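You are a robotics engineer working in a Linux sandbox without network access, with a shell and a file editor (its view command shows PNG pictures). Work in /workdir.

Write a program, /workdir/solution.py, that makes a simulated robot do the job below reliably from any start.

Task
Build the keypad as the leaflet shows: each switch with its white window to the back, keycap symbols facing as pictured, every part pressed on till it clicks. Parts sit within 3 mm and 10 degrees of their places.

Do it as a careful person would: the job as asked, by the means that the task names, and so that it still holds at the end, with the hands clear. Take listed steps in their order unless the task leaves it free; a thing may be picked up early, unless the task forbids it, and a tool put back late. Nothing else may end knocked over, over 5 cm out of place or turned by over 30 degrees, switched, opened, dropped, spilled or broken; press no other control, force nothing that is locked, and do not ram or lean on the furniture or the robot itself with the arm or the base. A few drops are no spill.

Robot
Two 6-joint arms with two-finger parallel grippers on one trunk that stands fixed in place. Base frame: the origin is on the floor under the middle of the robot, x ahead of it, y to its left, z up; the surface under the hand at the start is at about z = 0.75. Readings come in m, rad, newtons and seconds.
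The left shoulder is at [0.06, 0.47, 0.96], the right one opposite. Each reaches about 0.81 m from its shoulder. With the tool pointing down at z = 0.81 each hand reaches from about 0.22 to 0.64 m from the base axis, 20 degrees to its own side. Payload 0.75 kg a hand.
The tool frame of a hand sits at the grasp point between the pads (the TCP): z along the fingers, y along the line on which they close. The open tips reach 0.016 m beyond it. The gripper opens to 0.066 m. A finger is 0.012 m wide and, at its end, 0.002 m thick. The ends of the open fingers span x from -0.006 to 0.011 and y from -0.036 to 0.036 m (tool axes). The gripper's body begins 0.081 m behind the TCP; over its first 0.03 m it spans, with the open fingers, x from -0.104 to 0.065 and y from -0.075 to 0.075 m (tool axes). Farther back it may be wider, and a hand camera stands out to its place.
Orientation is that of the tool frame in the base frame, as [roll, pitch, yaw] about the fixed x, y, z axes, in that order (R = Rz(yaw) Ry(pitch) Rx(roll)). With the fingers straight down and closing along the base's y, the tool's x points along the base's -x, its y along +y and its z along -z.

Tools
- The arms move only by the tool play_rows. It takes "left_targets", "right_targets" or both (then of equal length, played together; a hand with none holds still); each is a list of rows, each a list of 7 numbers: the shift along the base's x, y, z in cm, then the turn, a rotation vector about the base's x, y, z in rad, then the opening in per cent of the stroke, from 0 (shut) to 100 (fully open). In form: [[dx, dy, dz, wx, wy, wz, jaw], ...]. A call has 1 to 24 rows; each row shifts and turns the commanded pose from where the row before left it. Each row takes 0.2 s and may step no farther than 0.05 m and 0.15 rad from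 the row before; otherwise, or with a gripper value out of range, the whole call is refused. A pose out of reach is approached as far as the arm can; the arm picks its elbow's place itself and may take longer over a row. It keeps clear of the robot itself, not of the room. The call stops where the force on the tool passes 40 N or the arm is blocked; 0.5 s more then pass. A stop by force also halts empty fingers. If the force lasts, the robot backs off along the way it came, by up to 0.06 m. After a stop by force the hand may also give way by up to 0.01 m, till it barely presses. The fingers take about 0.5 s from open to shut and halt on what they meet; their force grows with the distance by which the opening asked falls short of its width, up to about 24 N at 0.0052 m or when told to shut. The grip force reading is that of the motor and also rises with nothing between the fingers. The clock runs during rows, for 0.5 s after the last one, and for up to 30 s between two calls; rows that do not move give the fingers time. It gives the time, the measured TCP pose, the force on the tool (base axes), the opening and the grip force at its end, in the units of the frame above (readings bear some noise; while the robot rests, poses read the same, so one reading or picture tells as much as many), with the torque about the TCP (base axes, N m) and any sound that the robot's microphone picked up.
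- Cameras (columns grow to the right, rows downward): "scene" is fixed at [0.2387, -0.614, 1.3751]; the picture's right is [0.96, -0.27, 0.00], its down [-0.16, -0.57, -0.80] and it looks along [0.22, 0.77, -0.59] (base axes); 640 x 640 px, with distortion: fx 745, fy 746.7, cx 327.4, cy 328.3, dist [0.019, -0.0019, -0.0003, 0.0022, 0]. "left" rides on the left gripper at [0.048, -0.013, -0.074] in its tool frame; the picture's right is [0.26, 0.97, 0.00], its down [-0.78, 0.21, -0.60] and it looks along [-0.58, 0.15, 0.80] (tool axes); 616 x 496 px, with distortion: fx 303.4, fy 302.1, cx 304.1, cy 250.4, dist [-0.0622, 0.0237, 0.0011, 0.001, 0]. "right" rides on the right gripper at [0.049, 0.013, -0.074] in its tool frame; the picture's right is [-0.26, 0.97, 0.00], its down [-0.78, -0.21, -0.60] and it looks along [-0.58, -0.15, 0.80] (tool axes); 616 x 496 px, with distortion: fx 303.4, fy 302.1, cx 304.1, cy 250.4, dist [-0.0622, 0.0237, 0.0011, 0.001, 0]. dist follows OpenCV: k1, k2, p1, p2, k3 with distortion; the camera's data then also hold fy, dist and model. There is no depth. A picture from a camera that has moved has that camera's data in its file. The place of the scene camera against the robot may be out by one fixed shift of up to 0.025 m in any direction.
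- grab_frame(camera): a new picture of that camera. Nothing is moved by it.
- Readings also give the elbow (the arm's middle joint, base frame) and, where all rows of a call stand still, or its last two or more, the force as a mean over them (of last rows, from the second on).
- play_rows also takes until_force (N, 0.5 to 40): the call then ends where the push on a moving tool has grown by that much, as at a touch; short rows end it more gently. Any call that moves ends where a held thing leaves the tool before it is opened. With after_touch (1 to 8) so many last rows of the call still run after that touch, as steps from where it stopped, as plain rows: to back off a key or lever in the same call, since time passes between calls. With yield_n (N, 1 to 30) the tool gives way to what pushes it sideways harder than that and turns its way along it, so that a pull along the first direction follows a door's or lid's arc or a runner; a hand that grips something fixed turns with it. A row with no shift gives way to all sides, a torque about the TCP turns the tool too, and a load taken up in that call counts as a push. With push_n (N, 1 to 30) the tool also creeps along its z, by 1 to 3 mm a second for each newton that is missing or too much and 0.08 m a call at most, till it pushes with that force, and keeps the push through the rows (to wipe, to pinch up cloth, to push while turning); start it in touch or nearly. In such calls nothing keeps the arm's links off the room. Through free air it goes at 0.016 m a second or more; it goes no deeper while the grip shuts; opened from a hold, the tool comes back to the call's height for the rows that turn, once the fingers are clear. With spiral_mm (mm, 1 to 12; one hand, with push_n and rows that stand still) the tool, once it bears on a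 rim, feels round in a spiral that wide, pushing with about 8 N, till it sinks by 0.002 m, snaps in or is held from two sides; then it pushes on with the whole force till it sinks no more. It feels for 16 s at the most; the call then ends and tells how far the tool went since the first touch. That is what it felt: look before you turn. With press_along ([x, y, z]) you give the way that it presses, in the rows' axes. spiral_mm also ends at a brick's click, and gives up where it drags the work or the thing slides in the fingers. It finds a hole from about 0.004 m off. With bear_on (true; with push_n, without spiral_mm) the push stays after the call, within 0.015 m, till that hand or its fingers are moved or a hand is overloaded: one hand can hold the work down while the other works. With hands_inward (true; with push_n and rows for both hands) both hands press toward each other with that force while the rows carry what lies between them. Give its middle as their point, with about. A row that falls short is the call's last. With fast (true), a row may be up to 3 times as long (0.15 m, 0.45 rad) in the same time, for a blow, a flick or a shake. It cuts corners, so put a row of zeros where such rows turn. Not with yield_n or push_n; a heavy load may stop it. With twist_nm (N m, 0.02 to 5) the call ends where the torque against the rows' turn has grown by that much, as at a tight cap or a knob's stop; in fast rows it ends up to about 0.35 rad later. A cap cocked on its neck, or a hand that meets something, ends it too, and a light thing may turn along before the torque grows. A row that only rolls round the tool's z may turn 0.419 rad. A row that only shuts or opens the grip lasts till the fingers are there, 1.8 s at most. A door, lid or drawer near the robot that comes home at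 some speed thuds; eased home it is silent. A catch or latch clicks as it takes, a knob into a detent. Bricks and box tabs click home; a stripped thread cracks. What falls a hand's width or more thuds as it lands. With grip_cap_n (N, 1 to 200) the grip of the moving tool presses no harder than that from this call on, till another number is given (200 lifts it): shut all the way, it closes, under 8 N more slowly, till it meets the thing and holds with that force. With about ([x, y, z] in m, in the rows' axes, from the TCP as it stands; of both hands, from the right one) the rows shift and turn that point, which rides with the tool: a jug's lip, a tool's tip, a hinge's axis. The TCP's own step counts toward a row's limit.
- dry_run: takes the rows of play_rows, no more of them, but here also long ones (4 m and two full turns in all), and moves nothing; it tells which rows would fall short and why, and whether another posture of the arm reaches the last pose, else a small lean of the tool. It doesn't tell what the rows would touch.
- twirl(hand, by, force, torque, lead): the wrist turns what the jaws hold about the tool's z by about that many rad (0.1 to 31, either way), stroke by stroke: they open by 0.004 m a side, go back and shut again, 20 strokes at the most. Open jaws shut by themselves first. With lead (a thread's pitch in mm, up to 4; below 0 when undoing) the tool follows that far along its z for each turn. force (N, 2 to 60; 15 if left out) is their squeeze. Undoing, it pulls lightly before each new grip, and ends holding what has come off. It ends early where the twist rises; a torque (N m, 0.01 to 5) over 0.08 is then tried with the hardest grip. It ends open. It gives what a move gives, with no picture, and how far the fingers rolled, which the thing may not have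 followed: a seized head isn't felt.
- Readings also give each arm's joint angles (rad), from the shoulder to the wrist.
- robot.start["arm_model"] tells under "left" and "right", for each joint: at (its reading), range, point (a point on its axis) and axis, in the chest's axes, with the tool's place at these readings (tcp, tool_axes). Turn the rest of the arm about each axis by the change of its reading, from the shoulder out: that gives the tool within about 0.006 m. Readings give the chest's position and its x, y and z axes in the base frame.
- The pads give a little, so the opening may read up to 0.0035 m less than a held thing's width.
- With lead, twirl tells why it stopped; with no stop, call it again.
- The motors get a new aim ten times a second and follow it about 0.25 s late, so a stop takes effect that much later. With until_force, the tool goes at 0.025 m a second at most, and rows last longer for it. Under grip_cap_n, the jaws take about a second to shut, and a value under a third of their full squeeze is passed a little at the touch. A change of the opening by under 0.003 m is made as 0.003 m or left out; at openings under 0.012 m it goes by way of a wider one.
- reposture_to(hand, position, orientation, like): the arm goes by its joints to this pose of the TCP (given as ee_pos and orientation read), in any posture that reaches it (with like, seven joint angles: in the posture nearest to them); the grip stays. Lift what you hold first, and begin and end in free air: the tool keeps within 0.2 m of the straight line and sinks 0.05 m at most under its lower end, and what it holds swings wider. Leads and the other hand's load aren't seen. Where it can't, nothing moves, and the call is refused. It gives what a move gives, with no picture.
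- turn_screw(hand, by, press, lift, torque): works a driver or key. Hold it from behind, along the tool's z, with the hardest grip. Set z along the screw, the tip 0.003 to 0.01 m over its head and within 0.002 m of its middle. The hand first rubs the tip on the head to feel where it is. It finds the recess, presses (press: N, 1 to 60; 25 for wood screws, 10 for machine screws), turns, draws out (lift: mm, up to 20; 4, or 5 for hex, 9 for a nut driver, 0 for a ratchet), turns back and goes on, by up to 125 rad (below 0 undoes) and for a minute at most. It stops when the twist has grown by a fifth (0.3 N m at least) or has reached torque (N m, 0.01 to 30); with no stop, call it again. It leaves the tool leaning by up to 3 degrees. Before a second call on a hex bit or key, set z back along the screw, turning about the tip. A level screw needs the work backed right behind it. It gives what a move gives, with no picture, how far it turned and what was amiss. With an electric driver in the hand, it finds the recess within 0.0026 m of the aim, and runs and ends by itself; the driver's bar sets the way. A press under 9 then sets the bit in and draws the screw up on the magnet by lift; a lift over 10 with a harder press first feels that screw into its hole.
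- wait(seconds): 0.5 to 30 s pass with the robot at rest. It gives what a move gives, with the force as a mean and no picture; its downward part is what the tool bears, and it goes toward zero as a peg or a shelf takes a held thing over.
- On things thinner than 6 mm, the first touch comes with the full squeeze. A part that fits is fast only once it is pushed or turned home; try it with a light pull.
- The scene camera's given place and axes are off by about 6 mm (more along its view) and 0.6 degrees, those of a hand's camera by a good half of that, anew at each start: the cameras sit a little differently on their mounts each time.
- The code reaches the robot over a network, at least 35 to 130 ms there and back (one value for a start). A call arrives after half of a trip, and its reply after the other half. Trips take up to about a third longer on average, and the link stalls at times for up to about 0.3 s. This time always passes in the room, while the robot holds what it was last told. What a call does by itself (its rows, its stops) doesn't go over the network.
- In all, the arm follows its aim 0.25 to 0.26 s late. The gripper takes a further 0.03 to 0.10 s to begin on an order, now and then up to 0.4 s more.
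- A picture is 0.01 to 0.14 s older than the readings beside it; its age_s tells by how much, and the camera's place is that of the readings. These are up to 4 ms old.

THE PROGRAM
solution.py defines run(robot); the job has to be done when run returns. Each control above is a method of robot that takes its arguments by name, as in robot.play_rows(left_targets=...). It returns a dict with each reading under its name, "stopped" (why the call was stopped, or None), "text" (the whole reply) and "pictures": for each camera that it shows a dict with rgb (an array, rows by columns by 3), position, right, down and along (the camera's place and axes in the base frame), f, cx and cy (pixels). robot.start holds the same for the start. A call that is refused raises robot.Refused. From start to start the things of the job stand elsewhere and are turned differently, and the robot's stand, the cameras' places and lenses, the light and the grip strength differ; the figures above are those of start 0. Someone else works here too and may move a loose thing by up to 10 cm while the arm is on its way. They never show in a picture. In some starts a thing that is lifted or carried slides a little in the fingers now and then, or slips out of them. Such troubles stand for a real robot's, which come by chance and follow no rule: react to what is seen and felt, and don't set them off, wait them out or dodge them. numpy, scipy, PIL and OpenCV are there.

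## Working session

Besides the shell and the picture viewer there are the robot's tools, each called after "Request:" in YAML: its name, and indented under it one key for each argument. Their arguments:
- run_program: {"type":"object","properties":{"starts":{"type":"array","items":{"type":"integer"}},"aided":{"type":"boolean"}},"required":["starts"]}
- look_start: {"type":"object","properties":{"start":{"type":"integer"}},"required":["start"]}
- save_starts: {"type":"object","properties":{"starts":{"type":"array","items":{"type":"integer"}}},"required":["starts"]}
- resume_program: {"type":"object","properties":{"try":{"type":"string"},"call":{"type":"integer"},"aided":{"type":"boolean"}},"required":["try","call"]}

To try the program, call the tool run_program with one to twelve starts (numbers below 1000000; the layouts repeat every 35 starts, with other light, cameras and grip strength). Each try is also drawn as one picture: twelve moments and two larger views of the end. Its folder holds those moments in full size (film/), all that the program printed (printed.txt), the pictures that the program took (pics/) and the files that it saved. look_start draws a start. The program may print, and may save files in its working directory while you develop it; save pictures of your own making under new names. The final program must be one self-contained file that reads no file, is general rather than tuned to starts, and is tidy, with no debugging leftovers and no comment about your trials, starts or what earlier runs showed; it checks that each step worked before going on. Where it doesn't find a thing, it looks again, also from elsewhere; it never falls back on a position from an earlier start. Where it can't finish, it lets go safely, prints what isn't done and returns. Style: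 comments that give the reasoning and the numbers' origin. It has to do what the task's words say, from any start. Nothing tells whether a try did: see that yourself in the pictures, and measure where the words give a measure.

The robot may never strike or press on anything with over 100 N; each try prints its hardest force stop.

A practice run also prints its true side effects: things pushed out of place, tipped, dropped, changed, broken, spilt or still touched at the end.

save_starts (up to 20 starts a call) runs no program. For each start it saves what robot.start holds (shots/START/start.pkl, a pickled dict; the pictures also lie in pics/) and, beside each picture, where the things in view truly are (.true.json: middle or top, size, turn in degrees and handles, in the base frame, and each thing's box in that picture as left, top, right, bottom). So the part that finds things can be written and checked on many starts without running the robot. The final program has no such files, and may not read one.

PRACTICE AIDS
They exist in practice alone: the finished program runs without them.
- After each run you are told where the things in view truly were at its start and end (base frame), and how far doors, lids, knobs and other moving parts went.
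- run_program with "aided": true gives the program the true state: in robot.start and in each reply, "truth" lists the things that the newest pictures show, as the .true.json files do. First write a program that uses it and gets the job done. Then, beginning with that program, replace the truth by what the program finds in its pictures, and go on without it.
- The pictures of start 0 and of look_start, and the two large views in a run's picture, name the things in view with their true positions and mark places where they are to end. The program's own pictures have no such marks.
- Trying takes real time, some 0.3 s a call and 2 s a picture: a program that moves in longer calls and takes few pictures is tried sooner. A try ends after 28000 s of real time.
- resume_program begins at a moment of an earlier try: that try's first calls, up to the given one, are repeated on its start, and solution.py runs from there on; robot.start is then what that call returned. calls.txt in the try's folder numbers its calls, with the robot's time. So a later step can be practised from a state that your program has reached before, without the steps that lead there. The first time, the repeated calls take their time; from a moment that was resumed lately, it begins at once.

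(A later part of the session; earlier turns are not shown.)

```bash
cd /workdir && cat src/f_parts.py; cat src/h_table.py
```

```text
from e_hand import *  #DEV
# ------------------------------------------------------------------- parts

# The bare table top, once each camera's colour cast is taken out (see tints).
WOOD_HUE = 52
WOOD_RGB = np.array([101.3, 78.3, 60.4])


class Part:
    """A thing to be handled. width is what the jaws read on it; the seat is its
    place in the case's frame, and rim the height at which it first meets the case."""

    def __init__(self, name, kind, shape, width, seat=(0, 0, 0), rim=0.0, hue=None, pale=None):
        self.name, self.kind, self.shape = name, kind, shape
        self.width, self.seat, self.rim = width * MM, Pose(np.array(seat) * MM), rim * MM
        self.hue, self.pale = hue, pale
        self.top = shape.points[:, 2].max()
        self.sink = {"switch": 0.6, "cap": 0.9, "knob": 1.5, "case": 0}[kind] * MM
        # A fit is not believed under the first score, and is clear over the second.
        self.doubtful, self.clear = (0.4, 0.55) if kind == "case" else (0.9, 1.35)
        self.pose = None
        self.leads = []
        self.missed = []
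        self.placed = False
        self.fitted = []

    def group(self):
        """Its shape with those of the parts fitted to it, in its own frame."""
        return [(self.shape, Pose())] + [(part.shape, part.seat) for part in self.fitted]

    def floor(self, pose):
        return pose(self.shape.points)[:, 2].min()

    def across(self, line):
        return np.ptp(self.pose(self.shape.points) @ line)


def part_list():
    """The parts in the leaflet's order. hue (degrees) and pale (the weakest tint
    that is still this colour) are in the terms of tints; glare weakens them."""
    switch = switch_shape()
    back = cap_shape([arrow(-4.8, 0, 3.5), arrow(0.2, 4.95, 3.5)], DARK)
    play = cap_shape([arrow(4.7, -3.5, 4.7)], WHITE)
    record = cap_shape([disc(6.7, 4.6, y=1.65, sides=16), ring(8.6, 2, 4.6, y=-3.9)], WHITE)
    return [Part("blue switch", "switch", switch, 14.4, (KEY_X[0], 0, 0.8), 5.6, 253, 0.07),
            Part("orange switch", "switch", switch, 14.4, (KEY_X[1], 0, 0.8), 5.6, 47, 0.17),
            Part("purple switch", "switch", switch, 14.4, (KEY_X[2], 0, 0.8), 5.6, 305, 0.09),
            Part("yellow cap", "cap", back, 17, (KEY_X[0], 0, 12), 14.7, 76, 0.17),
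            Part("green cap", "cap", play, 17, (KEY_X[1], 0, 12), 14.7, 152, 0.12),
            Part("red cap", "cap", record, 17, (KEY_X[2], 0, 12), 14.7, 29, 0.17),
            Part("knob", "knob", knob_shape(), 21, (SHAFT_X, 0, 10), 20.7)]


def tints(image):
    """Hue (degrees), strength of tint and brightness of each pixel. The offsets
    calm the grain in dark places and take out the room's warm light."""
    r, g, b = np.moveaxis(np.maximum(image, 0), -1, 0)
    total = r + g + b + 24
    x, y = (r - g) / total - 0.01, (r + g - 2 * b) / total / np.sqrt(3) - 0.03
    return np.degrees(np.arctan2(y, x)), np.hypot(x, y), total / 3 - 8


def ramp(value, middle, width):
    return np.clip(0.5 + (value - middle) / width, 0, 1)


def hue_gap(hue, other):
    return np.abs((hue - other + 180) % 360 - 180)


def wooden(image):
    """0 to 1 for each pixel: how much it has the colour of the table or the racks."""
    hue, tint, _ = tints(image)
    return ramp(tint, 0.06, 0.03) * ramp(-tint, -0.28, 0.04) * ramp(-hue_gap(hue, WOOD_HUE), -22, 8)


def colourless(hue, tint):
    warmth = tint * np.cos((hue - WOOD_HUE) * DEG)
    return ramp(-warmth, -0.04, 0.05) * ramp(-tint, -0.13, 0.04)


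def colouring(part, image):
    """0 to 1 for each pixel: how much it has the part's colour."""
    hue, tint, _ = tints(image)
    if part.hue is None:
        return colourless(hue, tint)
    # Red, orange and yellow lie only some 23 degrees apart.
    limit = 12 if part.hue < 100 else 26
    # Wood and racks come in hues round 57, where it takes a stronger tint to stand out.
    pale = part.pale + 0.11 * np.exp(-(hue_gap(hue, 57) / 9) ** 2)
    return ramp(tint, pale, 0.08) * ramp(-hue_gap(hue, part.hue), -limit, 0.6 * limit)


def central_blob(mask, scale):
    """The mask's pieces round its middle, without specks and streaks; scale is in pixels a metre."""
    solid = cv2.GaussianBlur(mask.astype(np.float32), (0, 0), 0.8 * MM * scale) > 0.6
    count, labels, stats, centres = cv2.connectedComponentsWithStats(solid.astype(np.uint8))
    if count == 1:
        return solid
    gaps = np.linalg.norm(centres - len(mask) / 2, axis=1) / scale
    main = 1 + np.argmax((stats[:, cv2.CC_STAT_AREA] * np.exp(-(gaps / 0.012) ** 2))[1:])
    own = np.linalg.norm(centres - centres[main], axis=1) / scale < 0.011
    own[0] = False
    return cv2.GaussianBlur(own[labels].astype(np.float32), (0, 0), 1.2 * MM * scale) > 0.04


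class Patch:
    """The pixels round a part, each with its vote for and against every look."""

    def __init__(self, view, part, place, covers=None):
        self.view, self.part, self.place = view, part, place
        self.covers = view.covers if covers is None else covers
        self.scale = view.focal[0] / max((place - view.pose.p) @ view.pose.R[:, 2], 0.05)
        half = int(20 * MM * self.scale)
        self.origin = view.project(place).astype(int) - half
        self.size = np.array([2 * half + 1] * 2)
        pixels = self.origin + np.stack(np.meshgrid(*[np.arange(2 * half + 1)] * 2), -1)
        image = view.sample(pixels)
        calm = cv2.GaussianBlur(image, (0, 0), 0.3 * MM * self.scale + 0.02 * view.grain)
        free = view.inside(pixels, 0).astype(np.uint8)
        for cover in self.covers:
            paint(free, cover - self.origin, 0)
        hue, tint, bright = tints(calm)
        self.body = colouring(part, calm) * free
        shade = bright / np.percentile(bright, 75)
        if part.kind == "knob" and covers is None:
            # Its sides mirror the wood, but are darker than any shadow on it.
            self.body = np.maximum(self.body, ramp(-shade, -0.3, 0.1) * free)
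        self.body *= central_blob(self.body, self.scale)
        self.area = max(self.body.sum(), 1e-6)
        self.centre = (self.body[..., None] * pixels).sum((0, 1)) / self.area
        sure = self.body > 0.5
        self.shows = sure.sum() > 30 * (MM * self.scale) ** 2
        lit = np.percentile(bright[sure], 75) + 1 if self.shows else 99
        white = ramp(bright / lit, 1.1, 0.4) * ramp(-tint, -0.16, 0.08)
        # Black plastic may glare, but stays without colour.
        dark = np.maximum(ramp(-bright / lit, -0.6, 0.3), colourless(hue, tint)) * (1 - self.body)
        self.votes = np.zeros((len(TRUST),) + free.shape, np.float32)
        self.votes[BODY] = self.votes[TINTED] = (2 * self.body - 1) * free
        self.votes[WHITE] = (white - 1 + (1 - self.body) * (0.5 + 0.5 * white)) * free
        self.votes[DARK] = (0.9 * dark - 0.4 - 0.6 * self.body) * free
        self.votes[RIBBED] = np.maximum(self.votes[BODY], (0.7 * ramp(-shade, -0.5, 0.3) - 0.7) * free)

    def looks(self, pose):
        labels, looks, _ = draw(self.view, [(self.part.shape, pose)], self.origin, self.size)
        return looks[labels]

    def agreement(self, looks):
        """About 1 where the drawn looks account for all of the colour seen."""
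        return float(np.take_along_axis(self.votes, looks[None], 0).sum() / max(self.area, 20))

    def centred(self, R):
        """The part with these axes, laid over the colour."""
        pose = Pose(self.view.beside(self.centre, self.place), R)
        looks = self.looks(pose)
        moments = cv2.moments(np.isin(looks, (BODY, TINTED, RIBBED)).astype(np.uint8))
        drawn = np.array([moments["m10"], moments["m01"]]) / max(moments["m00"], 1)
        shift = np.round(self.centre - self.origin - drawn).astype(int)
        pose.p = self.view.beside(self.view.project(pose.p) + shift, self.place)
        return self.agreement(np.roll(looks, shift[::-1], (0, 1))), pose

    def refine(self, start, spread, axes=np.eye(3), prior=None):
        """A score, about 1.6 for a true fit, and the pose laid on the edges."""
        pose, edges = fit(self.view, [(self.part.shape, Pose())], start, spread, prior,
                          (max(3, 1.4 * MM * self.scale), 2.2, 1.5, 1, 0.8), self.covers, axes)
        return self.agreement(self.looks(pose)) + edges, pose

    def settle(self, start, looseness):
        return self.refine(start, [6 * MM] * 3 + [looseness, looseness, 20 * DEG])

    def search(self, attitudes, count, looseness):
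        ranked = sorted((self.centred(R) for R in attitudes), key=lambda c: -c[0])
        starts = []
        for _, pose in ranked:
            if len(starts) < count and all(norm(pose.minus(s)[3:]) > 25 * DEG for s in starts):
                starts.append(pose)
        return best(self.settle(start, looseness) for start in starts)


def best(results):
    return max(results, key=lambda result: result[0], default=(0.0, None))


def leaning(part, tilts):
    """Axes, some 20 degrees apart, of a part that leans any way by one of these tilts."""
    for tilt in np.array(tilts) * DEG:
        count = max(1, int(round(16 * np.sin(tilt))))
        for way in np.arange(count) * 2 * np.pi / count:
            lean = rot(tilt * np.array([np.cos(way), np.sin(way), 0]))
            for spin in np.arange(0, 1 if part.kind == "knob" else 360, 15) * DEG:
                yield lean @ rot_z(spin)


def tipped(part, tilts):
    """Axes of a part that has tipped over one of its edges by one of these tilts."""
    spins = [0] if part.kind == "knob" else [0, 90, 180, 270]
    for way, tilt, spin in itertools.product(range(0, 360, 15), tilts, spins):
        yield rot_z(way * DEG) @ rot_x(tilt * DEG) @ rot_z(spin * DEG)


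def recognise(view, part, place):
    """The score and pose of the part, if its colour shows near place. Most parts
    stand upright, so another attitude has to fit clearly better."""
    patch = Patch(view, part, place)
    for _ in range(2):
        if not patch.shows:
            return 0.0, None
        patch = Patch(view, part, view.on_level(patch.centre, place[2]))
    # A switch may also rest on its pin or its stem and one edge.
    rests = {"switch": [29, 80, 100, 150], "cap": [103], "knob": [90]}[part.kind]
    results = [patch.search(leaning(part, [0]), 4, 1.5 * DEG),
               patch.search(leaning(part, [180]), 2, 1.5 * DEG),
               patch.search(tipped(part, rests), 5, 4 * DEG),
               patch.search(leaning(part, [25, 45]), 4, 10 * DEG)]
    recognise.last = results  #DEV
    doubts = [0, 0.04, 0.08, 0.1 if results[3][1].tilt > 20 * DEG else 9]
    return results[np.argmax([score - doubt for (score, _), doubt in zip(results, doubts)])]


def follow(view, part):
    """The score and pose of a part near its last pose, with each side tried as its back."""
    last = part.pose
    patch = Patch(view, part, last.p)
    if not patch.shows:
        return 0.0, None
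    patch = Patch(view, part, view.beside(patch.centre, last.p))
    axis, R, looseness = last.R[:, 2], last.R, 6 * DEG
    if abs(axis[2]) > np.cos(10 * DEG):
        R, looseness = rot(swing(axis, np.sign(axis[2]) * UP)) @ R, 1.5 * DEG
    spins = [0] if part.kind == "knob" else np.arange(4) * np.pi / 2
    return best([patch.search([R @ rot_z(spin) for spin in spins], 4, looseness),
                 patch.settle(Pose(last.p, R), looseness)])


def in_hand(view, part, last, sign):
    """The score and pose of a held part. The pads fix it across; along them it may
    have slid or pitched. Only the finger on the camera's side hides any of it."""
    near = [view.covers[1 if sign > 0 else 0]]
    patch = Patch(view, part, view.hand(last.p), near)
    square = pointing(np.round(Pose(R=DOWN @ last.R).yaw / np.pi) * np.pi).T
    pitch = rotvec(last.R @ square.T)[1]

    def lying(x, z, pitch):
        return view.hand @ Pose([x, 0, z], rot_y(pitch) @ square)

    # On its thin flange a switch can also roll, till its housing meets a pad.
    across, roll = (0.6, 5) if part.kind == "switch" else (0.4, 1.5)
    spread = [2 * MM, across * MM, 1.0 * MM, roll * DEG, 2.5 * DEG, 1.2 * DEG]
    result = patch.refine(lying(last.p[0], last.p[2], 0.7 * pitch), spread, view.hand.R)
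    if result[0] < 1.45:
        starts = [lying(last.p[0] + x * MM, last.p[2] + z * MM, pitch * DEG) for x, z, pitch
                  in itertools.product((-4, -2, 0, 2, 4), (-2, 0, 2), (-24, -12, 0, 12, 24))]
        starts.sort(key=lambda pose: -patch.agreement(patch.looks(pose)))
        other = best(patch.refine(start, spread, view.hand.R) for start in starts[:4])
        if other[0] > result[0] + 0.1:
            return other
    return result


def at_seat(view, part, case):
    """The score of the part, if it shows in or on its seat, and its pose against that seat."""
    seat = case @ part.seat
    patch = Patch(view, part, seat.p)
    if not patch.shows:
        return 0.0, Pose()
    spins = [0] if part.kind == "knob" else np.arange(4) * np.pi / 2
    spread = [1.5 * MM] * 2 + [3 * MM] + [5 * DEG] * 3
    score, pose = best(patch.refine(seat @ Pose(rise * MM * UP, rot_z(spin)), spread)
                       for spin in spins for rise in (0, 3))
    return score, seat.inv() @ pose
from f_parts import *  #DEV
# --------------------------------------------------------------- the table

# The map covers all that the arms reach, in cells of 2 mm.
MAP_CENTRE, MAP_HALF, CELL = np.array([0.42, 0.03, TABLE]), 0.46, 2 * MM


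def distance_from(mask):
    return cv2.distanceTransform((~mask).astype(np.uint8), cv2.DIST_L2, 5) * CELL


class Table:
    """Where the wooden top is, what stands round it, and where it is bare."""

    def __init__(self, views):
        plans = [self.plan(view) for view in views]
        self.points = plans[0].points
        x = self.points[..., 0]
        # What stands hides wood in some views but never shows it in a wrong place.
        wood = np.any([plan.seen & (wooden(plan.image) > 0.5) for plan in plans], 0)
        wood = distance_from(distance_from(~wood) > 7 * MM) < 8 * MM
        _, labels, stats, _ = cv2.connectedComponentsWithStats(wood.astype(np.uint8))
        top = labels == 1 + stats[1:, cv2.CC_STAT_AREA].argmax()
        # Closing over 4 cm takes in whatever lies on the top or at its edge.
        outside = np.pad((distance_from(top) > 0.04)[1:-1, 1:-1], 1, constant_values=True)
        self.top = distance_from(outside) > 0.04
        ends = np.where(self.top, x, 0).max(0)[np.abs(self.points[0, :, 1] - 0.05) < 0.15]
        self.leaflet = np.percentile(ends, 30)
        # The leaflet leans back by 15 degrees. Its neighbours on the bench stand up
        # to 0.11 high, and from 0.2 in front of it.
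        self.off = distance_from(self.top)
        beyond = np.minimum(self.off / np.tan(15 * DEG), 0.28)
        self.around = np.where(x > self.leaflet, beyond,
                               np.minimum(beyond, 0.11) * (x > self.leaflet - 0.2))
        self.bare, self.yellow = np.zeros_like(self.top), np.zeros_like(self.top)
        for plan in plans:
            self.note(plan)

    @staticmethod
    def plan(view):
        plan = Plan(view, MAP_CENTRE, MAP_HALF, CELL)
        offset = plan.points - view.pose.p
        plan.seen &= np.hypot(offset[..., 0], offset[..., 1]) < -1.4 * offset[..., 2]
        plan.image = cv2.GaussianBlur(plan.image, (0, 0), 1.3)
        return plan

    def note(self, plan):
        """Bare is what looks like wood and has no edge but the thin streaks of its grain."""
        shade = np.log(plan.image + 12)
        slope = np.hypot(cv2.Sobel(shade, -1, 1, 0), cv2.Sobel(shade, -1, 0, 1)).max(2) / 8
        seen = distance_from(~plan.seen) > 3 * CELL
        # The racks are of a yellower wood, with a hue of 60 against the table's 52.
        rack = tints(cv2.GaussianBlur(plan.image, (0, 0), 2))[0] > 56.5
        marked = ((wooden(plan.image) < 0.5) | (slope > 0.04) | rack).astype(np.float32)
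        self.bare[seen] = (self.top & (cv2.GaussianBlur(marked, (0, 0), 2) < 0.45))[seen]
        self.yellow[seen] = (rack & (wooden(plan.image) > 0.5))[seen]
        # The blur round the yellow cap has that hue too, but is far smaller than a rack.
        _, labels, stats, _ = cv2.connectedComponentsWithStats(self.yellow.astype(np.uint8))
        self.racks = self.yellow & (stats[:, cv2.CC_STAT_AREA] > 0.04 ** 2 / CELL ** 2)[labels]
        self.room = distance_from(~self.bare)
        # Things on the top are under 0.026 high; 0.008 is a margin.
        self.height = self.around + np.where(self.room > 0.01, 0.008, 0.026)

    def at(self, layer, points):
        cells = np.round((np.asarray(points)[..., :2] - self.points[0, 0, :2]) / CELL).astype(int)
        cells = np.clip(cells, 0, len(layer) - 1)
        return layer[cells[..., 0], cells[..., 1]]


def sightings(view, part, table):
    """Blobs of the part's colour and size on the wooden top, as (merit, place)."""
    image = cv2.GaussianBlur(view.image, (0, 0), 0.8)
    free = np.ones(image.shape[:2], np.uint8)
    for cover in view.covers:
        paint(free, cover, 0)
    free = cv2.erode(free, np.ones((5, 5)))
    mask = colouring(part, image) > 0.5
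    if part.hue is None:
        # Unless it glares, the knob is far darker than what lies round it.
        bright = image.mean(2).clip(0, 255).astype(np.uint8)
        mask |= bright < 0.45 * cv2.medianBlur(bright, 75)
    mask = cv2.morphologyEx(mask * free, cv2.MORPH_CLOSE, np.ones((3, 3)))
    wood, found = wooden(image), []
    for contour in cv2.findContours(mask, cv2.RETR_EXTERNAL, cv2.CHAIN_APPROX_SIMPLE)[0]:
        centre, sides, _ = cv2.minAreaRect(contour)
        place = view.on_level(centre, TABLE + 0.012)
        if min(sides) < 3 or not table.at(table.top, place):
            continue
        pixel = ((place - view.pose.p) @ view.pose.R[:, 2]) / view.focal[0]
        misfit = np.log((np.array(sides) + 1) * pixel / (part.width + MM))
        around = view.project(place + disc(50, -8, sides=24) * MM)
        around = around[view.inside(around)].astype(int)[:, ::-1]
        shown = free[tuple(around.T)]
        merit = (np.exp(-0.5 * misfit @ misfit / 0.3 ** 2)
                 * (wood[tuple(around.T)] @ shown + 1) / (shown.sum() + 2))
        if merit > 0.05:
            found.append((merit, place))
    return found


def leads(views, part, table, taken):
    """Places where the part may be, the likeliest first; those taken by other parts are
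    unlikely. A drawing on the leaflet lands on another place of the table from every
    view, so it finds no support."""
    found = [sightings(view, part, table) for view in views]
    ranked = []
    for _, place in itertools.chain(*found):
        near = [max([merit for merit, other in some if norm(other - place) < 0.018], default=0)
                for some in found]
        merit = sum(near) / (1 + sum(view.shows(place) for view in views))
        ranked.append((merit * (0.1 if any(norm(place - p) < 0.012 for p in taken) else 1), place))
    chosen = []
    for merit, place in sorted(ranked, key=lambda lead: -lead[0]):
        if all(norm(place - other) > 0.02 for other in chosen):
            chosen.append(place)
    leads.last = sorted([m for m, p in ranked if any(p is c for c in chosen)])[::-1]  #DEV
    return chosen[:3]


def case_sightings(view, centre, half, count):
    """Level poses at which the edges in the picture run like the case's outline and
    its three holes. Directions are taken twice over, so that their sign drops out."""
    cell = 1.5 * MM
    plan = Plan(view, np.r_[centre[:2], TABLE + CASE_HEIGHT], half, cell)
    shade = np.log(plan.image + 12)
    gx, gy = cv2.Sobel(shade, -1, 0, 1) / 8, cv2.Sobel(shade, -1, 1, 0) / 8
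    xx, yy, xy = (gx * gx).sum(2), (gy * gy).sum(2), (gx * gy).sum(2)
    cos, sin = (cv2.GaussianBlur(f / (xx + yy + 0.05 ** 2) * plan.seen, (0, 0), 1.3)
                for f in (xx - yy, 2 * xy))
    marks = []
    for corners, weight in [(ring(119, 53, 0), 1)] + [(ring(15, 15, 0, x=x), 2.5) for x in KEY_X]:
        for a, b in zip(corners, np.roll(corners, 1, 0)):
            sign = 1 if a[0] == b[0] else -1
            marks += [(x, y, weight * sign) for x, y, _ in np.linspace(a, b, int(norm(a - b)))]
    marks, match = np.array(marks), []
    for yaw in np.arange(0, 360, 5) * DEG:
        cells = np.round(marks[:, :2] @ rot_z(yaw)[:2, :2].T * MM / cell).astype(int) + 46
        kernel = np.zeros((93, 93), np.float32)
        np.add.at(kernel, tuple(cells.T), marks[:, 2] / np.abs(marks[:, 2]).sum())
        field = (cos * np.cos(2 * yaw) + sin * np.sin(2 * yaw)).astype(np.float32)
        match.append(cv2.filter2D(field, -1, kernel, borderType=cv2.BORDER_CONSTANT))
    match, found = np.array(match), []
    for _ in range(count):
        k, i, j = np.unravel_index(match.argmax(), match.shape)
        found.append(Pose(plan.place([i, j]), rot_z(k * 5 * DEG)))
        match[np.arange(k - 3, k + 4) % 72, max(i - 6, 0):i + 7, max(j - 6, 0):j + 7] = -1
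    return found


def case_score(view, case, pose, edges):
    """The share of its edges, marked down where the top shows wood (a rack has edges much
    like the case) or the parts in it lack their colours (it looks alike end for end)."""
    def mean(measure, points):
        points = pose(points)
        shown = view.shows(points)
        return (measure(view.sample(view.project(points)[None])[0]) @ shown + 0.5) / (shown.sum() + 1)

    rim = np.vstack([np.linspace([-52, y, 0], [52, y, 0], 12) for y in (-19, 19)]) * MM
    topmost = {part.seat.p[0]: part for part in case.fitted}.values()
    colours = [mean(lambda image: colouring(part, image), part.seat(ring(11, 11, 4.9) * MM))
               for part in topmost]
    return (edges * min(1, 1.4 - mean(wooden, rim)) * min(1, 0.7 + view.shows(pose(rim)).mean())
            * min(1, 0.5 + np.mean(colours or 1)))


def fit_case(view, case, starts, shift, turn, reaches):
    group = case.group()
    fits = [fit(view, group, start, [shift] * 3 + [turn] * 3, None, reaches) for start in starts]
    return best((case_score(view, case, pose, edges), pose) for pose, edges in fits)


def shunt_case(view, case, pose, shifts):
    """The best of level fits shifted lengthwise (mm); the row of keys has so many
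    crosswise edges that a fit easily catches on the wrong ones."""
    level = Pose(view.on_level(view.project(pose.p), TABLE + CASE_HEIGHT), rot_z(pose.yaw))
    return fit_case(view, case, [level @ Pose([shift * MM, 0, 0]) for shift in shifts],
                    3 * MM, 1.5 * DEG, (2.5, 1.5, 1, 0.8))


def find_case(view, case, centre, half):
    """The score and pose of the case, with the parts in it, within half of centre."""
    starts = case_sightings(view, centre, half + 0.065, 4)
    result = fit_case(view, case, starts, 0.015, 4 * DEG, (6, 4, 3, 2, 1.2, 0.8))
    if not case.fitted:
        return result
    starts += [start @ Pose(R=rot_z(np.pi)) for start in starts[:2]] + [case.pose]
    result = best([result, fit_case(view, case, starts[4:], 0.015, 4 * DEG, (6, 4, 3, 2, 1.2, 0.8))])
    return best([result, shunt_case(view, case, result[1], range(-18, 19, 3))])


def follow_case(view, case):
    """The score and pose of the case, within some millimetres of where it was."""
    start = case.pose if case.pose.tilt > 4 * DEG else Pose(case.pose.p, rot_z(case.pose.yaw))
    result = fit_case(view, case, [start, slide(view, case.group(), start, 13 * MM)],
                      5 * MM, 2 * DEG, (4, 3, 2, 1.2, 0.8))
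    if result[0] > 0.62:
        return result
    return best([result, shunt_case(view, case, result[1], (-6, -4, -2, 0, 2, 4, 6))])


def case_leads(views, case, table):
    found = [find_case(view, case, view.on_level(view.centre - [0, 110], TABLE), 0.17)
             for view in views]
    chosen = []
    case_leads.last = found  #DEV
    for _, pose in sorted(found, key=lambda result: -result[0]):
        # It may overhang the top's edge, and hide it.
        if table.at(table.off, pose.p) < 0.05 and all(norm(pose.p - p) > 0.04 for p in chosen):
            chosen.append(np.r_[pose.p[:2], TABLE + CASE_HEIGHT])
    return chosen[:3]
```

```bash
cd /workdir && cat src/c_shapes.py src/d_vision.py
```

```text
from a_geometry import *  #DEV
# ------------------------------------------------------------------ shapes

# What a surface looks like.
NOTHING, BODY, WHITE, DARK, METAL, MIRROR, TINTED, RIBBED, VAGUE = range(9)
# How far the edges of each can be trusted.
TRUST = np.array([1, 1, 1, 1, 1, 0.3, 0.3, 0.6, 0])


def ring(width, depth, z, radius=0.0, x=0.0, y=0.0, steps=2):
    """Corners, anticlockwise, of a level rectangle with rounded corners (mm)."""
    corners = []
    for k, (sx, sy) in enumerate([(1, 1), (-1, 1), (-1, -1), (1, -1)]):
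        for a in (k + np.linspace(0, 1, steps + 1 if radius else 1)) * np.pi / 2:
            corners.append([x + sx * (width / 2 - radius) + radius * np.cos(a),
                            y + sy * (depth / 2 - radius) + radius * np.sin(a), z])
    return np.array(corners)


def disc(diameter, z, x=0.0, y=0.0, sides=20):
    a = np.arange(sides) * 2 * np.pi / sides
    return np.c_[x + diameter / 2 * np.cos(a), y + diameter / 2 * np.sin(a), np.full(sides, z)]


class Shape:
    """Convex blocks stacked along z, with flat marks on them. Faces that share a
    label form one smooth surface and show no edge between them."""

    def __init__(self, scale=1.0):
        self.unit = scale * MM
        self.points = np.zeros((0, 3))
        self.faces, self.labels, self.spans = [], [], []
        self.normals, self.anchors = np.zeros((0, 3)), np.zeros((0, 3))
        self.looks = [NOTHING]

    def label(self, look):
        self.looks.append(look)
        return len(self.looks) - 1

    def face(self, corners, label, span):
        corners = np.asarray(corners) * self.unit
        normal = np.cross(corners, np.roll(corners, -1, 0)).sum(0)
        self.faces.append(len(self.points) + np.arange(len(corners)))
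        self.points = np.vstack([self.points, corners])
        self.normals = np.vstack([self.normals, normal / norm(normal)])
        self.anchors = np.vstack([self.anchors, corners[0]])
        self.labels.append(label)
        self.spans.append(span)

    def block(self, low, high, look, top=None, plain=False):
        span = (low[0][2] * MM, high[0][2] * MM)
        side = self.label(look)
        for i in range(len(low)):
            self.face([low[i - 1], low[i], high[i], high[i - 1]], side, span)
        self.face(low[::-1], side if plain else self.label(look), span)
        self.face(high, side if plain else self.label(look if top is None else top), span)
        return self

    def mark(self, corners, look):
        """A mark on the block added last."""
        self.face(corners, self.label(look), self.spans[-1])
        return self

    def facing(self, eye):
        """The faces seen from eye (own axes), farthest block first."""
        spans = np.array(self.spans)
        gap = np.maximum(spans[:, 0] - eye[2], eye[2] - spans[:, 1])
        front = np.einsum("ij,ij->i", self.normals, eye - self.anchors) > 0
        return [i for i in np.argsort(-gap, kind="stable") if front[i]]


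# Sizes (mm) were fitted to close pictures, scaled by the usual key pitch of 19.05.
# The case's origin is the middle of its top, with x toward the shaft and y to the
# back; a part's origin is its middle.
CASE_HEIGHT = 22 * MM
KEY_X = (-38.05, -19.0, 0.05)
SHAFT_X = 36.0


def case_shape():
    edge = ring(120, 54, -1, 6, steps=4)
    shape = Shape().block(ring(120, 54, -22, 6, steps=4), edge, MIRROR, plain=True)
    shape.block(edge, ring(118, 52, 0, 5, steps=4), METAL)
    for x in KEY_X:
        shape.mark(ring(14.7, 14.7, 0, x=x), DARK)
    shape.block(disc(12.5, 0, SHAFT_X, sides=6), disc(12.5, 1, SHAFT_X, sides=6), MIRROR)
    return shape.block(disc(6, 1, SHAFT_X, sides=12), disc(6, 13, SHAFT_X, sides=12), MIRROR)


def switch_shape():
    def stem(z):
        arm = np.array([[2, -0.6, z], [2, 0.6, z], [0.6, 0.6, z]])
        return np.vstack([arm @ rot_z(k * np.pi / 2).T for k in range(4)])

    shape = Shape(1.018).block(disc(4, -9, sides=8), disc(4, -5.6, sides=8), DARK, plain=True)
    shape.block(ring(13.5, 13.5, -5.6), ring(13.7, 13.7, -0.8), DARK, plain=True)
    shape.block(ring(15.6, 15.6, -0.8), ring(15.6, 15.6, 0), BODY)
    shape.block(ring(13.8, 13.8, 0, 0.6, steps=1), ring(13.35, 13.35, 5.3, 0.6, steps=1), BODY)
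    shape.mark(ring(7.95, 3.25, 5.3, y=4.75), WHITE)
    return shape.block(stem(5.3), stem(9), TINTED)


def cap_shape(marks, look):
    shoulder = ring(14.9, 14.9, 3.9, 0.9)
    shape = Shape(1.015).block(ring(18, 18, -4.6, 1), shoulder, BODY)
    shape.mark(ring(4.6, 4.6, -4.6)[::-1], DARK)
    shape.block(shoulder, ring(14.4, 14.4, 4.6, 0.9), BODY, plain=True)
    for corners in marks:
        shape.mark(corners, look)
    return shape


def arrow(tip, base, half):
    corners = [(tip, 0, 4.6), (base, half, 4.6), (base, -half, 4.6)]
    return corners if tip > base else corners[::-1]


def knob_shape():
    shape = Shape().block(disc(21.2, -7.7, sides=24), disc(21, 7.7, sides=24), RIBBED, top=BODY)
    return shape.mark(disc(6, -7.7, sides=10)[::-1], RIBBED)
from c_shapes import *  #DEV
# ---------------------------------------------------------------- pictures

HIDDEN = 255


class View:
    """One picture, with the camera's lens and its place."""

    def __init__(self, picture):
        self.rgb = picture["rgb"]
        self.image = cv2.GaussianBlur(self.rgb.astype(np.float32), (0, 0), 0.6)
        self.size = np.array(self.rgb.shape[1::-1])
        self.focal = np.array([picture["f"], picture["fy"]])
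        self.centre = np.array([picture["cx"], picture["cy"]])
        self.dist = np.array(picture["dist"], float)
        axes = np.array([picture["right"], picture["down"], picture["along"]]).T
        self.pose = Pose(picture["position"], Rotation.from_matrix(axes).as_matrix())
        self.covers = []
        self.grain = float(np.median(np.abs(self.rgb - self.image)) / np.median(self.image) * 100)

    def project(self, points):
        local = (np.asarray(points) - self.pose.p) @ self.pose.R
        x, y = np.moveaxis(local[..., :2] / np.maximum(local[..., 2:], 1e-3), -1, 0)
        k1, k2, p1, p2 = self.dist[:4]
        # The lens formula holds only within the picture, where r2 stays under 2.5.
        r2 = np.minimum(x * x + y * y, 2.5)
        gain = 1 + r2 * (k1 + k2 * r2) + 2 * np.clip(p1 * y + p2 * x, -0.02, 0.02)
        return np.stack([x * gain + p2 * r2, y * gain + p1 * r2], -1) * self.focal + self.centre

    def rays(self, pixels):
        flat = ((np.asarray(pixels, float) - self.centre) / self.focal).reshape(-1, 1, 2)
        flat = cv2.undistortPoints(flat, np.eye(3), self.dist)[:, 0]
        rays = np.c_[flat, np.ones(len(flat))] @ self.pose.R.T
        return rays / np.linalg.norm(rays, axis=1, keepdims=True)

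    def on_level(self, pixel, z):
        ray = self.rays(pixel)[0]
        return self.pose.p + ray * (z - self.pose.p[2]) / min(ray[2], -0.05)

    def beside(self, pixel, place):
        """The point that shows at pixel and lies nearest to place."""
        ray = self.rays(pixel)[0]
        return self.pose.p + ray * (ray @ (place - self.pose.p))

    def sample(self, pixels):
        pixels = pixels.astype(np.float32)
        return cv2.remap(self.image, pixels[..., 0], pixels[..., 1], cv2.INTER_CUBIC,
                         borderMode=cv2.BORDER_REPLICATE)

    def inside(self, pixels, margin=3):
        return np.all((pixels >= margin) & (pixels < self.size - margin), -1)

    def shows(self, points):
        """Whether each point is in the picture and not behind a finger."""
        pixels = self.project(np.atleast_2d(points))
        hidden = [any(cv2.pointPolygonTest(cover, tuple(pixel), False) > 0 for cover in self.covers)
                  for pixel in pixels]
        return np.squeeze(self.inside(pixels) & ~np.array(hidden))


def paint(canvas, corners, value):
    cv2.fillPoly(canvas, [np.round(np.clip(corners, -2e4, 2e4) * 16).astype(np.int32)],
                 value, shift=4)


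def draw(view, items, origin, size, zoom=1):
    """Surface labels of items, a list of (shape, pose), in a window of the view;
    also their looks, and the faces drawn as (item, face, label)."""
    canvas = np.zeros((size[1] * zoom, size[0] * zoom), np.uint8)
    looks, drawn = [NOTHING], []
    for n, (shape, pose) in enumerate(items):
        corners = (view.project(pose(shape.points)) - origin + 0.5) * zoom - 0.5
        for i in shape.facing(pose.inv()(view.pose.p)):
            label = shape.labels[i] + len(looks) - 1
            paint(canvas, corners[shape.faces[i]], label)
            drawn.append((n, i, label))
        looks += shape.looks[1:]
    return canvas, np.array(looks), drawn


def window(view, items, margin):
    pixels = view.project(np.vstack([pose(shape.points) for shape, pose in items]))
    low = np.clip(pixels.min(0) - margin, 0, view.size - 2).astype(int)
    high = np.clip(pixels.max(0) + margin, low + 2, view.size).astype(int)
    return low, high - low


class Outline:
    """Points along the edges of items that the view should show, every 2 pixels."""

    def __init__(self, view, items, covers):
        # The first item bears the others, of which the nearer hide the farther.
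        items = items[:1] + sorted(items[1:], key=lambda item: -norm(item[1].p - view.pose.p))
        origin, size = window(view, items, 6)
        zoom = 3 if size.max() < 200 else 2
        canvas, looks, drawn = draw(view, items, origin, size, zoom)
        for cover in covers:
            corners = (cover - origin + 0.5) * zoom - 0.5
            paint(canvas, corners, HIDDEN)
            cv2.polylines(canvas, [corners.astype(np.int32)], True, HIDDEN, 3 * zoom)
        first = np.cumsum([0] + [len(shape.points) for shape, _ in items])
        corners = np.vstack([pose(shape.points) for shape, pose in items])
        faces = [items[n][0].faces[i] + first[n] for n, i, _ in drawn]
        a, b = np.concatenate(faces), np.concatenate([np.roll(f, -1) for f in faces])
        label = np.repeat([d[2] for d in drawn], [len(f) for f in faces])
        pixels = view.project(corners)
        count = np.clip(np.linalg.norm(pixels[a] - pixels[b], axis=1) / 2, 1, 200).astype(int)
        edge = np.repeat(np.arange(len(a)), count)
        share = (np.arange(len(edge)) - (np.cumsum(count) - count)[edge] + 0.5) / count[edge]
        along = (corners[b] - corners[a])[edge]
        points = corners[a][edge] + share[:, None] * along
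        at = view.project(points)
        step = view.project(points + 0.01 * along) - at
        normals = step[:, ::-1] * [-1, 1] / np.maximum(np.hypot(*step.T), 1e-9)[:, None]

        def labels(offset):
            spot = ((at + offset * normals - origin + 0.5) * zoom).astype(int)
            spot = np.clip(spot, 0, size * zoom - 1)
            return canvas[spot[:, 1], spot[:, 0]]

        inner, outer = labels(-0.8), labels(0.8)
        keep = view.inside(at) & (inner == label[edge]) & (outer < inner)
        keep[keep] = TRUST[looks[inner[keep]]] * TRUST[looks[outer[keep]]] > 0
        self.points, self.normals, self.edge = points[keep], normals[keep], edge[keep]
        self.inner, self.outer = looks[inner[keep]], looks[outer[keep]]
        self.ends = (a[edge][keep], b[edge][keep], share[keep])  #DEV


def edge_offsets(view, pixels, normals, edge, reach):
    """How far along its normal the likeliest edge lies from each pixel, and a
    weight from 0 to 1 for how clear that edge is."""
    steps = np.arange(-np.ceil(2 * reach) - 1.5, np.ceil(2 * reach) + 2, 0.5)
    profile = view.sample(pixels[:, None] + steps[None, :, None] * normals[:, None])
    slope = profile[:, 2:] - profile[:, :-2]
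    # Grain averages out along an edge.
    total, count = slope.copy(), np.ones(len(edge))
    for k in (1, 2):
        same = edge[k:] == edge[:-k]
        total[k:] += slope[:-k] * same[:, None, None]
        total[:-k] += slope[k:] * same[:, None, None]
        count[k:] += same
        count[:-k] += same
    strength = np.linalg.norm(total, axis=2) / count[:, None]
    left, mid, right = strength[:, :-2], strength[:, 1:-1], strength[:, 2:]
    offset = steps[2:-2] + 0.25 * (left - right) / np.minimum(left - 2 * mid + right, -1e-6)
    floor = 1.5 + 3.0 / np.sqrt(count)
    clear = mid ** 2 / (mid ** 2 + floor[:, None] ** 2 * 2)
    merit = ((mid >= left) & (mid > right)) * clear * mid ** 0.5 \
        * np.exp(-0.5 * (steps[2:-2] / reach) ** 2)
    rows, best = np.arange(len(edge)), merit.argmax(1)
    found = merit[rows, best] > 0
    return np.where(found, offset[rows, best], 0), clear[rows, best] * found


def slopes(view, points, normals, pivot):
    """Pixels moved along the normals per shift of the points and turn about pivot."""
    local = (points - view.pose.p) @ view.pose.R
    n = normals * view.focal / local[:, 2:]
    shift = np.c_[n, -(n * local[:, :2]).sum(1) / local[:, 2]] @ view.pose.R.T
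    return np.c_[shift, np.cross(points - pivot, shift)]


def fit(view, parts, pose, spread, prior=None, reaches=(3, 2, 1.2, 0.8), covers=None,
        axes=np.eye(3)):
    """Move a rigid group, a list of (shape, pose in the group), onto the picture's
    edges. spread (m and rad, along and about axes) is how far it may lie from prior. Gives
    the pose and the share of its outline that was found."""
    prior = prior or pose
    both = np.kron(np.eye(2), axes)
    stiff = both / np.asarray(spread, float) ** 2 @ both.T
    score = 0.0
    for reach in reaches:
        line = Outline(view, [(shape, pose @ place) for shape, place in parts],
                       view.covers if covers is None else covers)
        if len(line.points) < 12:
            return pose, 0.0
        own = pose.inv()(line.points)
        trust = np.minimum(TRUST[line.inner], TRUST[line.outer])
        for _ in range(2):
            pixels = view.project(pose(own))
            offset, clear = edge_offsets(view, pixels, line.normals, line.edge, reach)
            J = slopes(view, pose(own), line.normals, pose.p)
            step = np.zeros(6)
            for _ in range(4):
                miss = offset - J @ step
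                # Neighbouring points err alike, so each counts as good to a pixel only.
                weight = trust * clear / (1 + (miss / (0.5 * reach)) ** 2) ** 2
                step = np.linalg.solve((J.T * weight) @ J + stiff,
                                       J.T @ (weight * offset) + stiff @ prior.minus(pose))
            pose = pose.moved(step[:3], step[3:])
        score = np.average(clear * np.exp(-0.5 * (miss / 0.6) ** 2), weights=trust)
    fit.last = (line, pixels + offset[:, None] * line.normals, weight, J, stiff)  #DEV
    return pose, float(score)


class Plan:
    """A square of a level plane as the view shows it, rows along x and columns along y."""

    def __init__(self, view, centre, half, cell):
        self.cell = cell
        self.corner = np.asarray(centre) - [half, half, 0]
        steps = np.arange(int(2 * half / cell) + 1)
        self.points = self.place(np.stack(np.meshgrid(steps, steps, indexing="ij"), -1))
        pixels = view.project(self.points).astype(np.float32)
        free = np.ones(view.rgb.shape[:2], np.uint8)
        for cover in view.covers:
            paint(free, cover, 0)
        free = cv2.erode(free, np.ones((7, 7)), borderValue=0)
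        ahead = (self.points - view.pose.p) @ view.pose.R[:, 2] > 0.02
        self.seen = ahead & (cv2.remap(free, pixels[..., 0], pixels[..., 1], cv2.INTER_NEAREST) > 0)
        blur = 0.35 * cell * view.focal[0] / (view.pose.p[2] - centre[2])
        self.image = cv2.remap(cv2.GaussianBlur(view.image, (0, 0), blur),
                               pixels[..., 0], pixels[..., 1], cv2.INTER_LINEAR)

    def place(self, cells):
        cells = np.asarray(cells)
        return self.corner + np.concatenate([cells, 0 * cells[..., :1]], -1) * self.cell


def slide(view, parts, pose, reach):
    """The group moved across the picture, by up to reach (m), to where its outline
    meets the most contrast."""
    line = Outline(view, [(shape, pose @ place) for shape, place in parts], view.covers)
    if len(line.points) < 12:
        return pose
    distance = norm(pose.p - view.pose.p)
    span = min(reach * view.focal[0] / distance, 45)
    steps = np.arange(-int(span / 1.5), int(span / 1.5) + 1) * 1.5
    shifts = np.array(list(itertools.product(steps, steps)))
    some = slice(0, None, 1 + len(line.points) // 150)
    pixels, normals = view.project(line.points[some]) + shifts[:, None], line.normals[some]
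    a, b = (np.log(view.sample(pixels + k * normals).clip(0) + 12) for k in (1.5, -1.5))
    trust = np.minimum(TRUST[line.inner], TRUST[line.outer])[some]
    contrast = np.tanh(np.linalg.norm(a - b, axis=2) / 0.4) @ trust
    best = shifts[(contrast * (1 - 0.1 * (shifts ** 2).sum(1) / span ** 2)).argmax()]
    return Pose(view.pose.p + view.rays(view.project(pose.p) + best)[0] * distance, pose.R)


def silhouette(view, shape, pose):
    return cv2.convexHull(view.project(pose(shape.points)).astype(np.float32))[:, 0]
```

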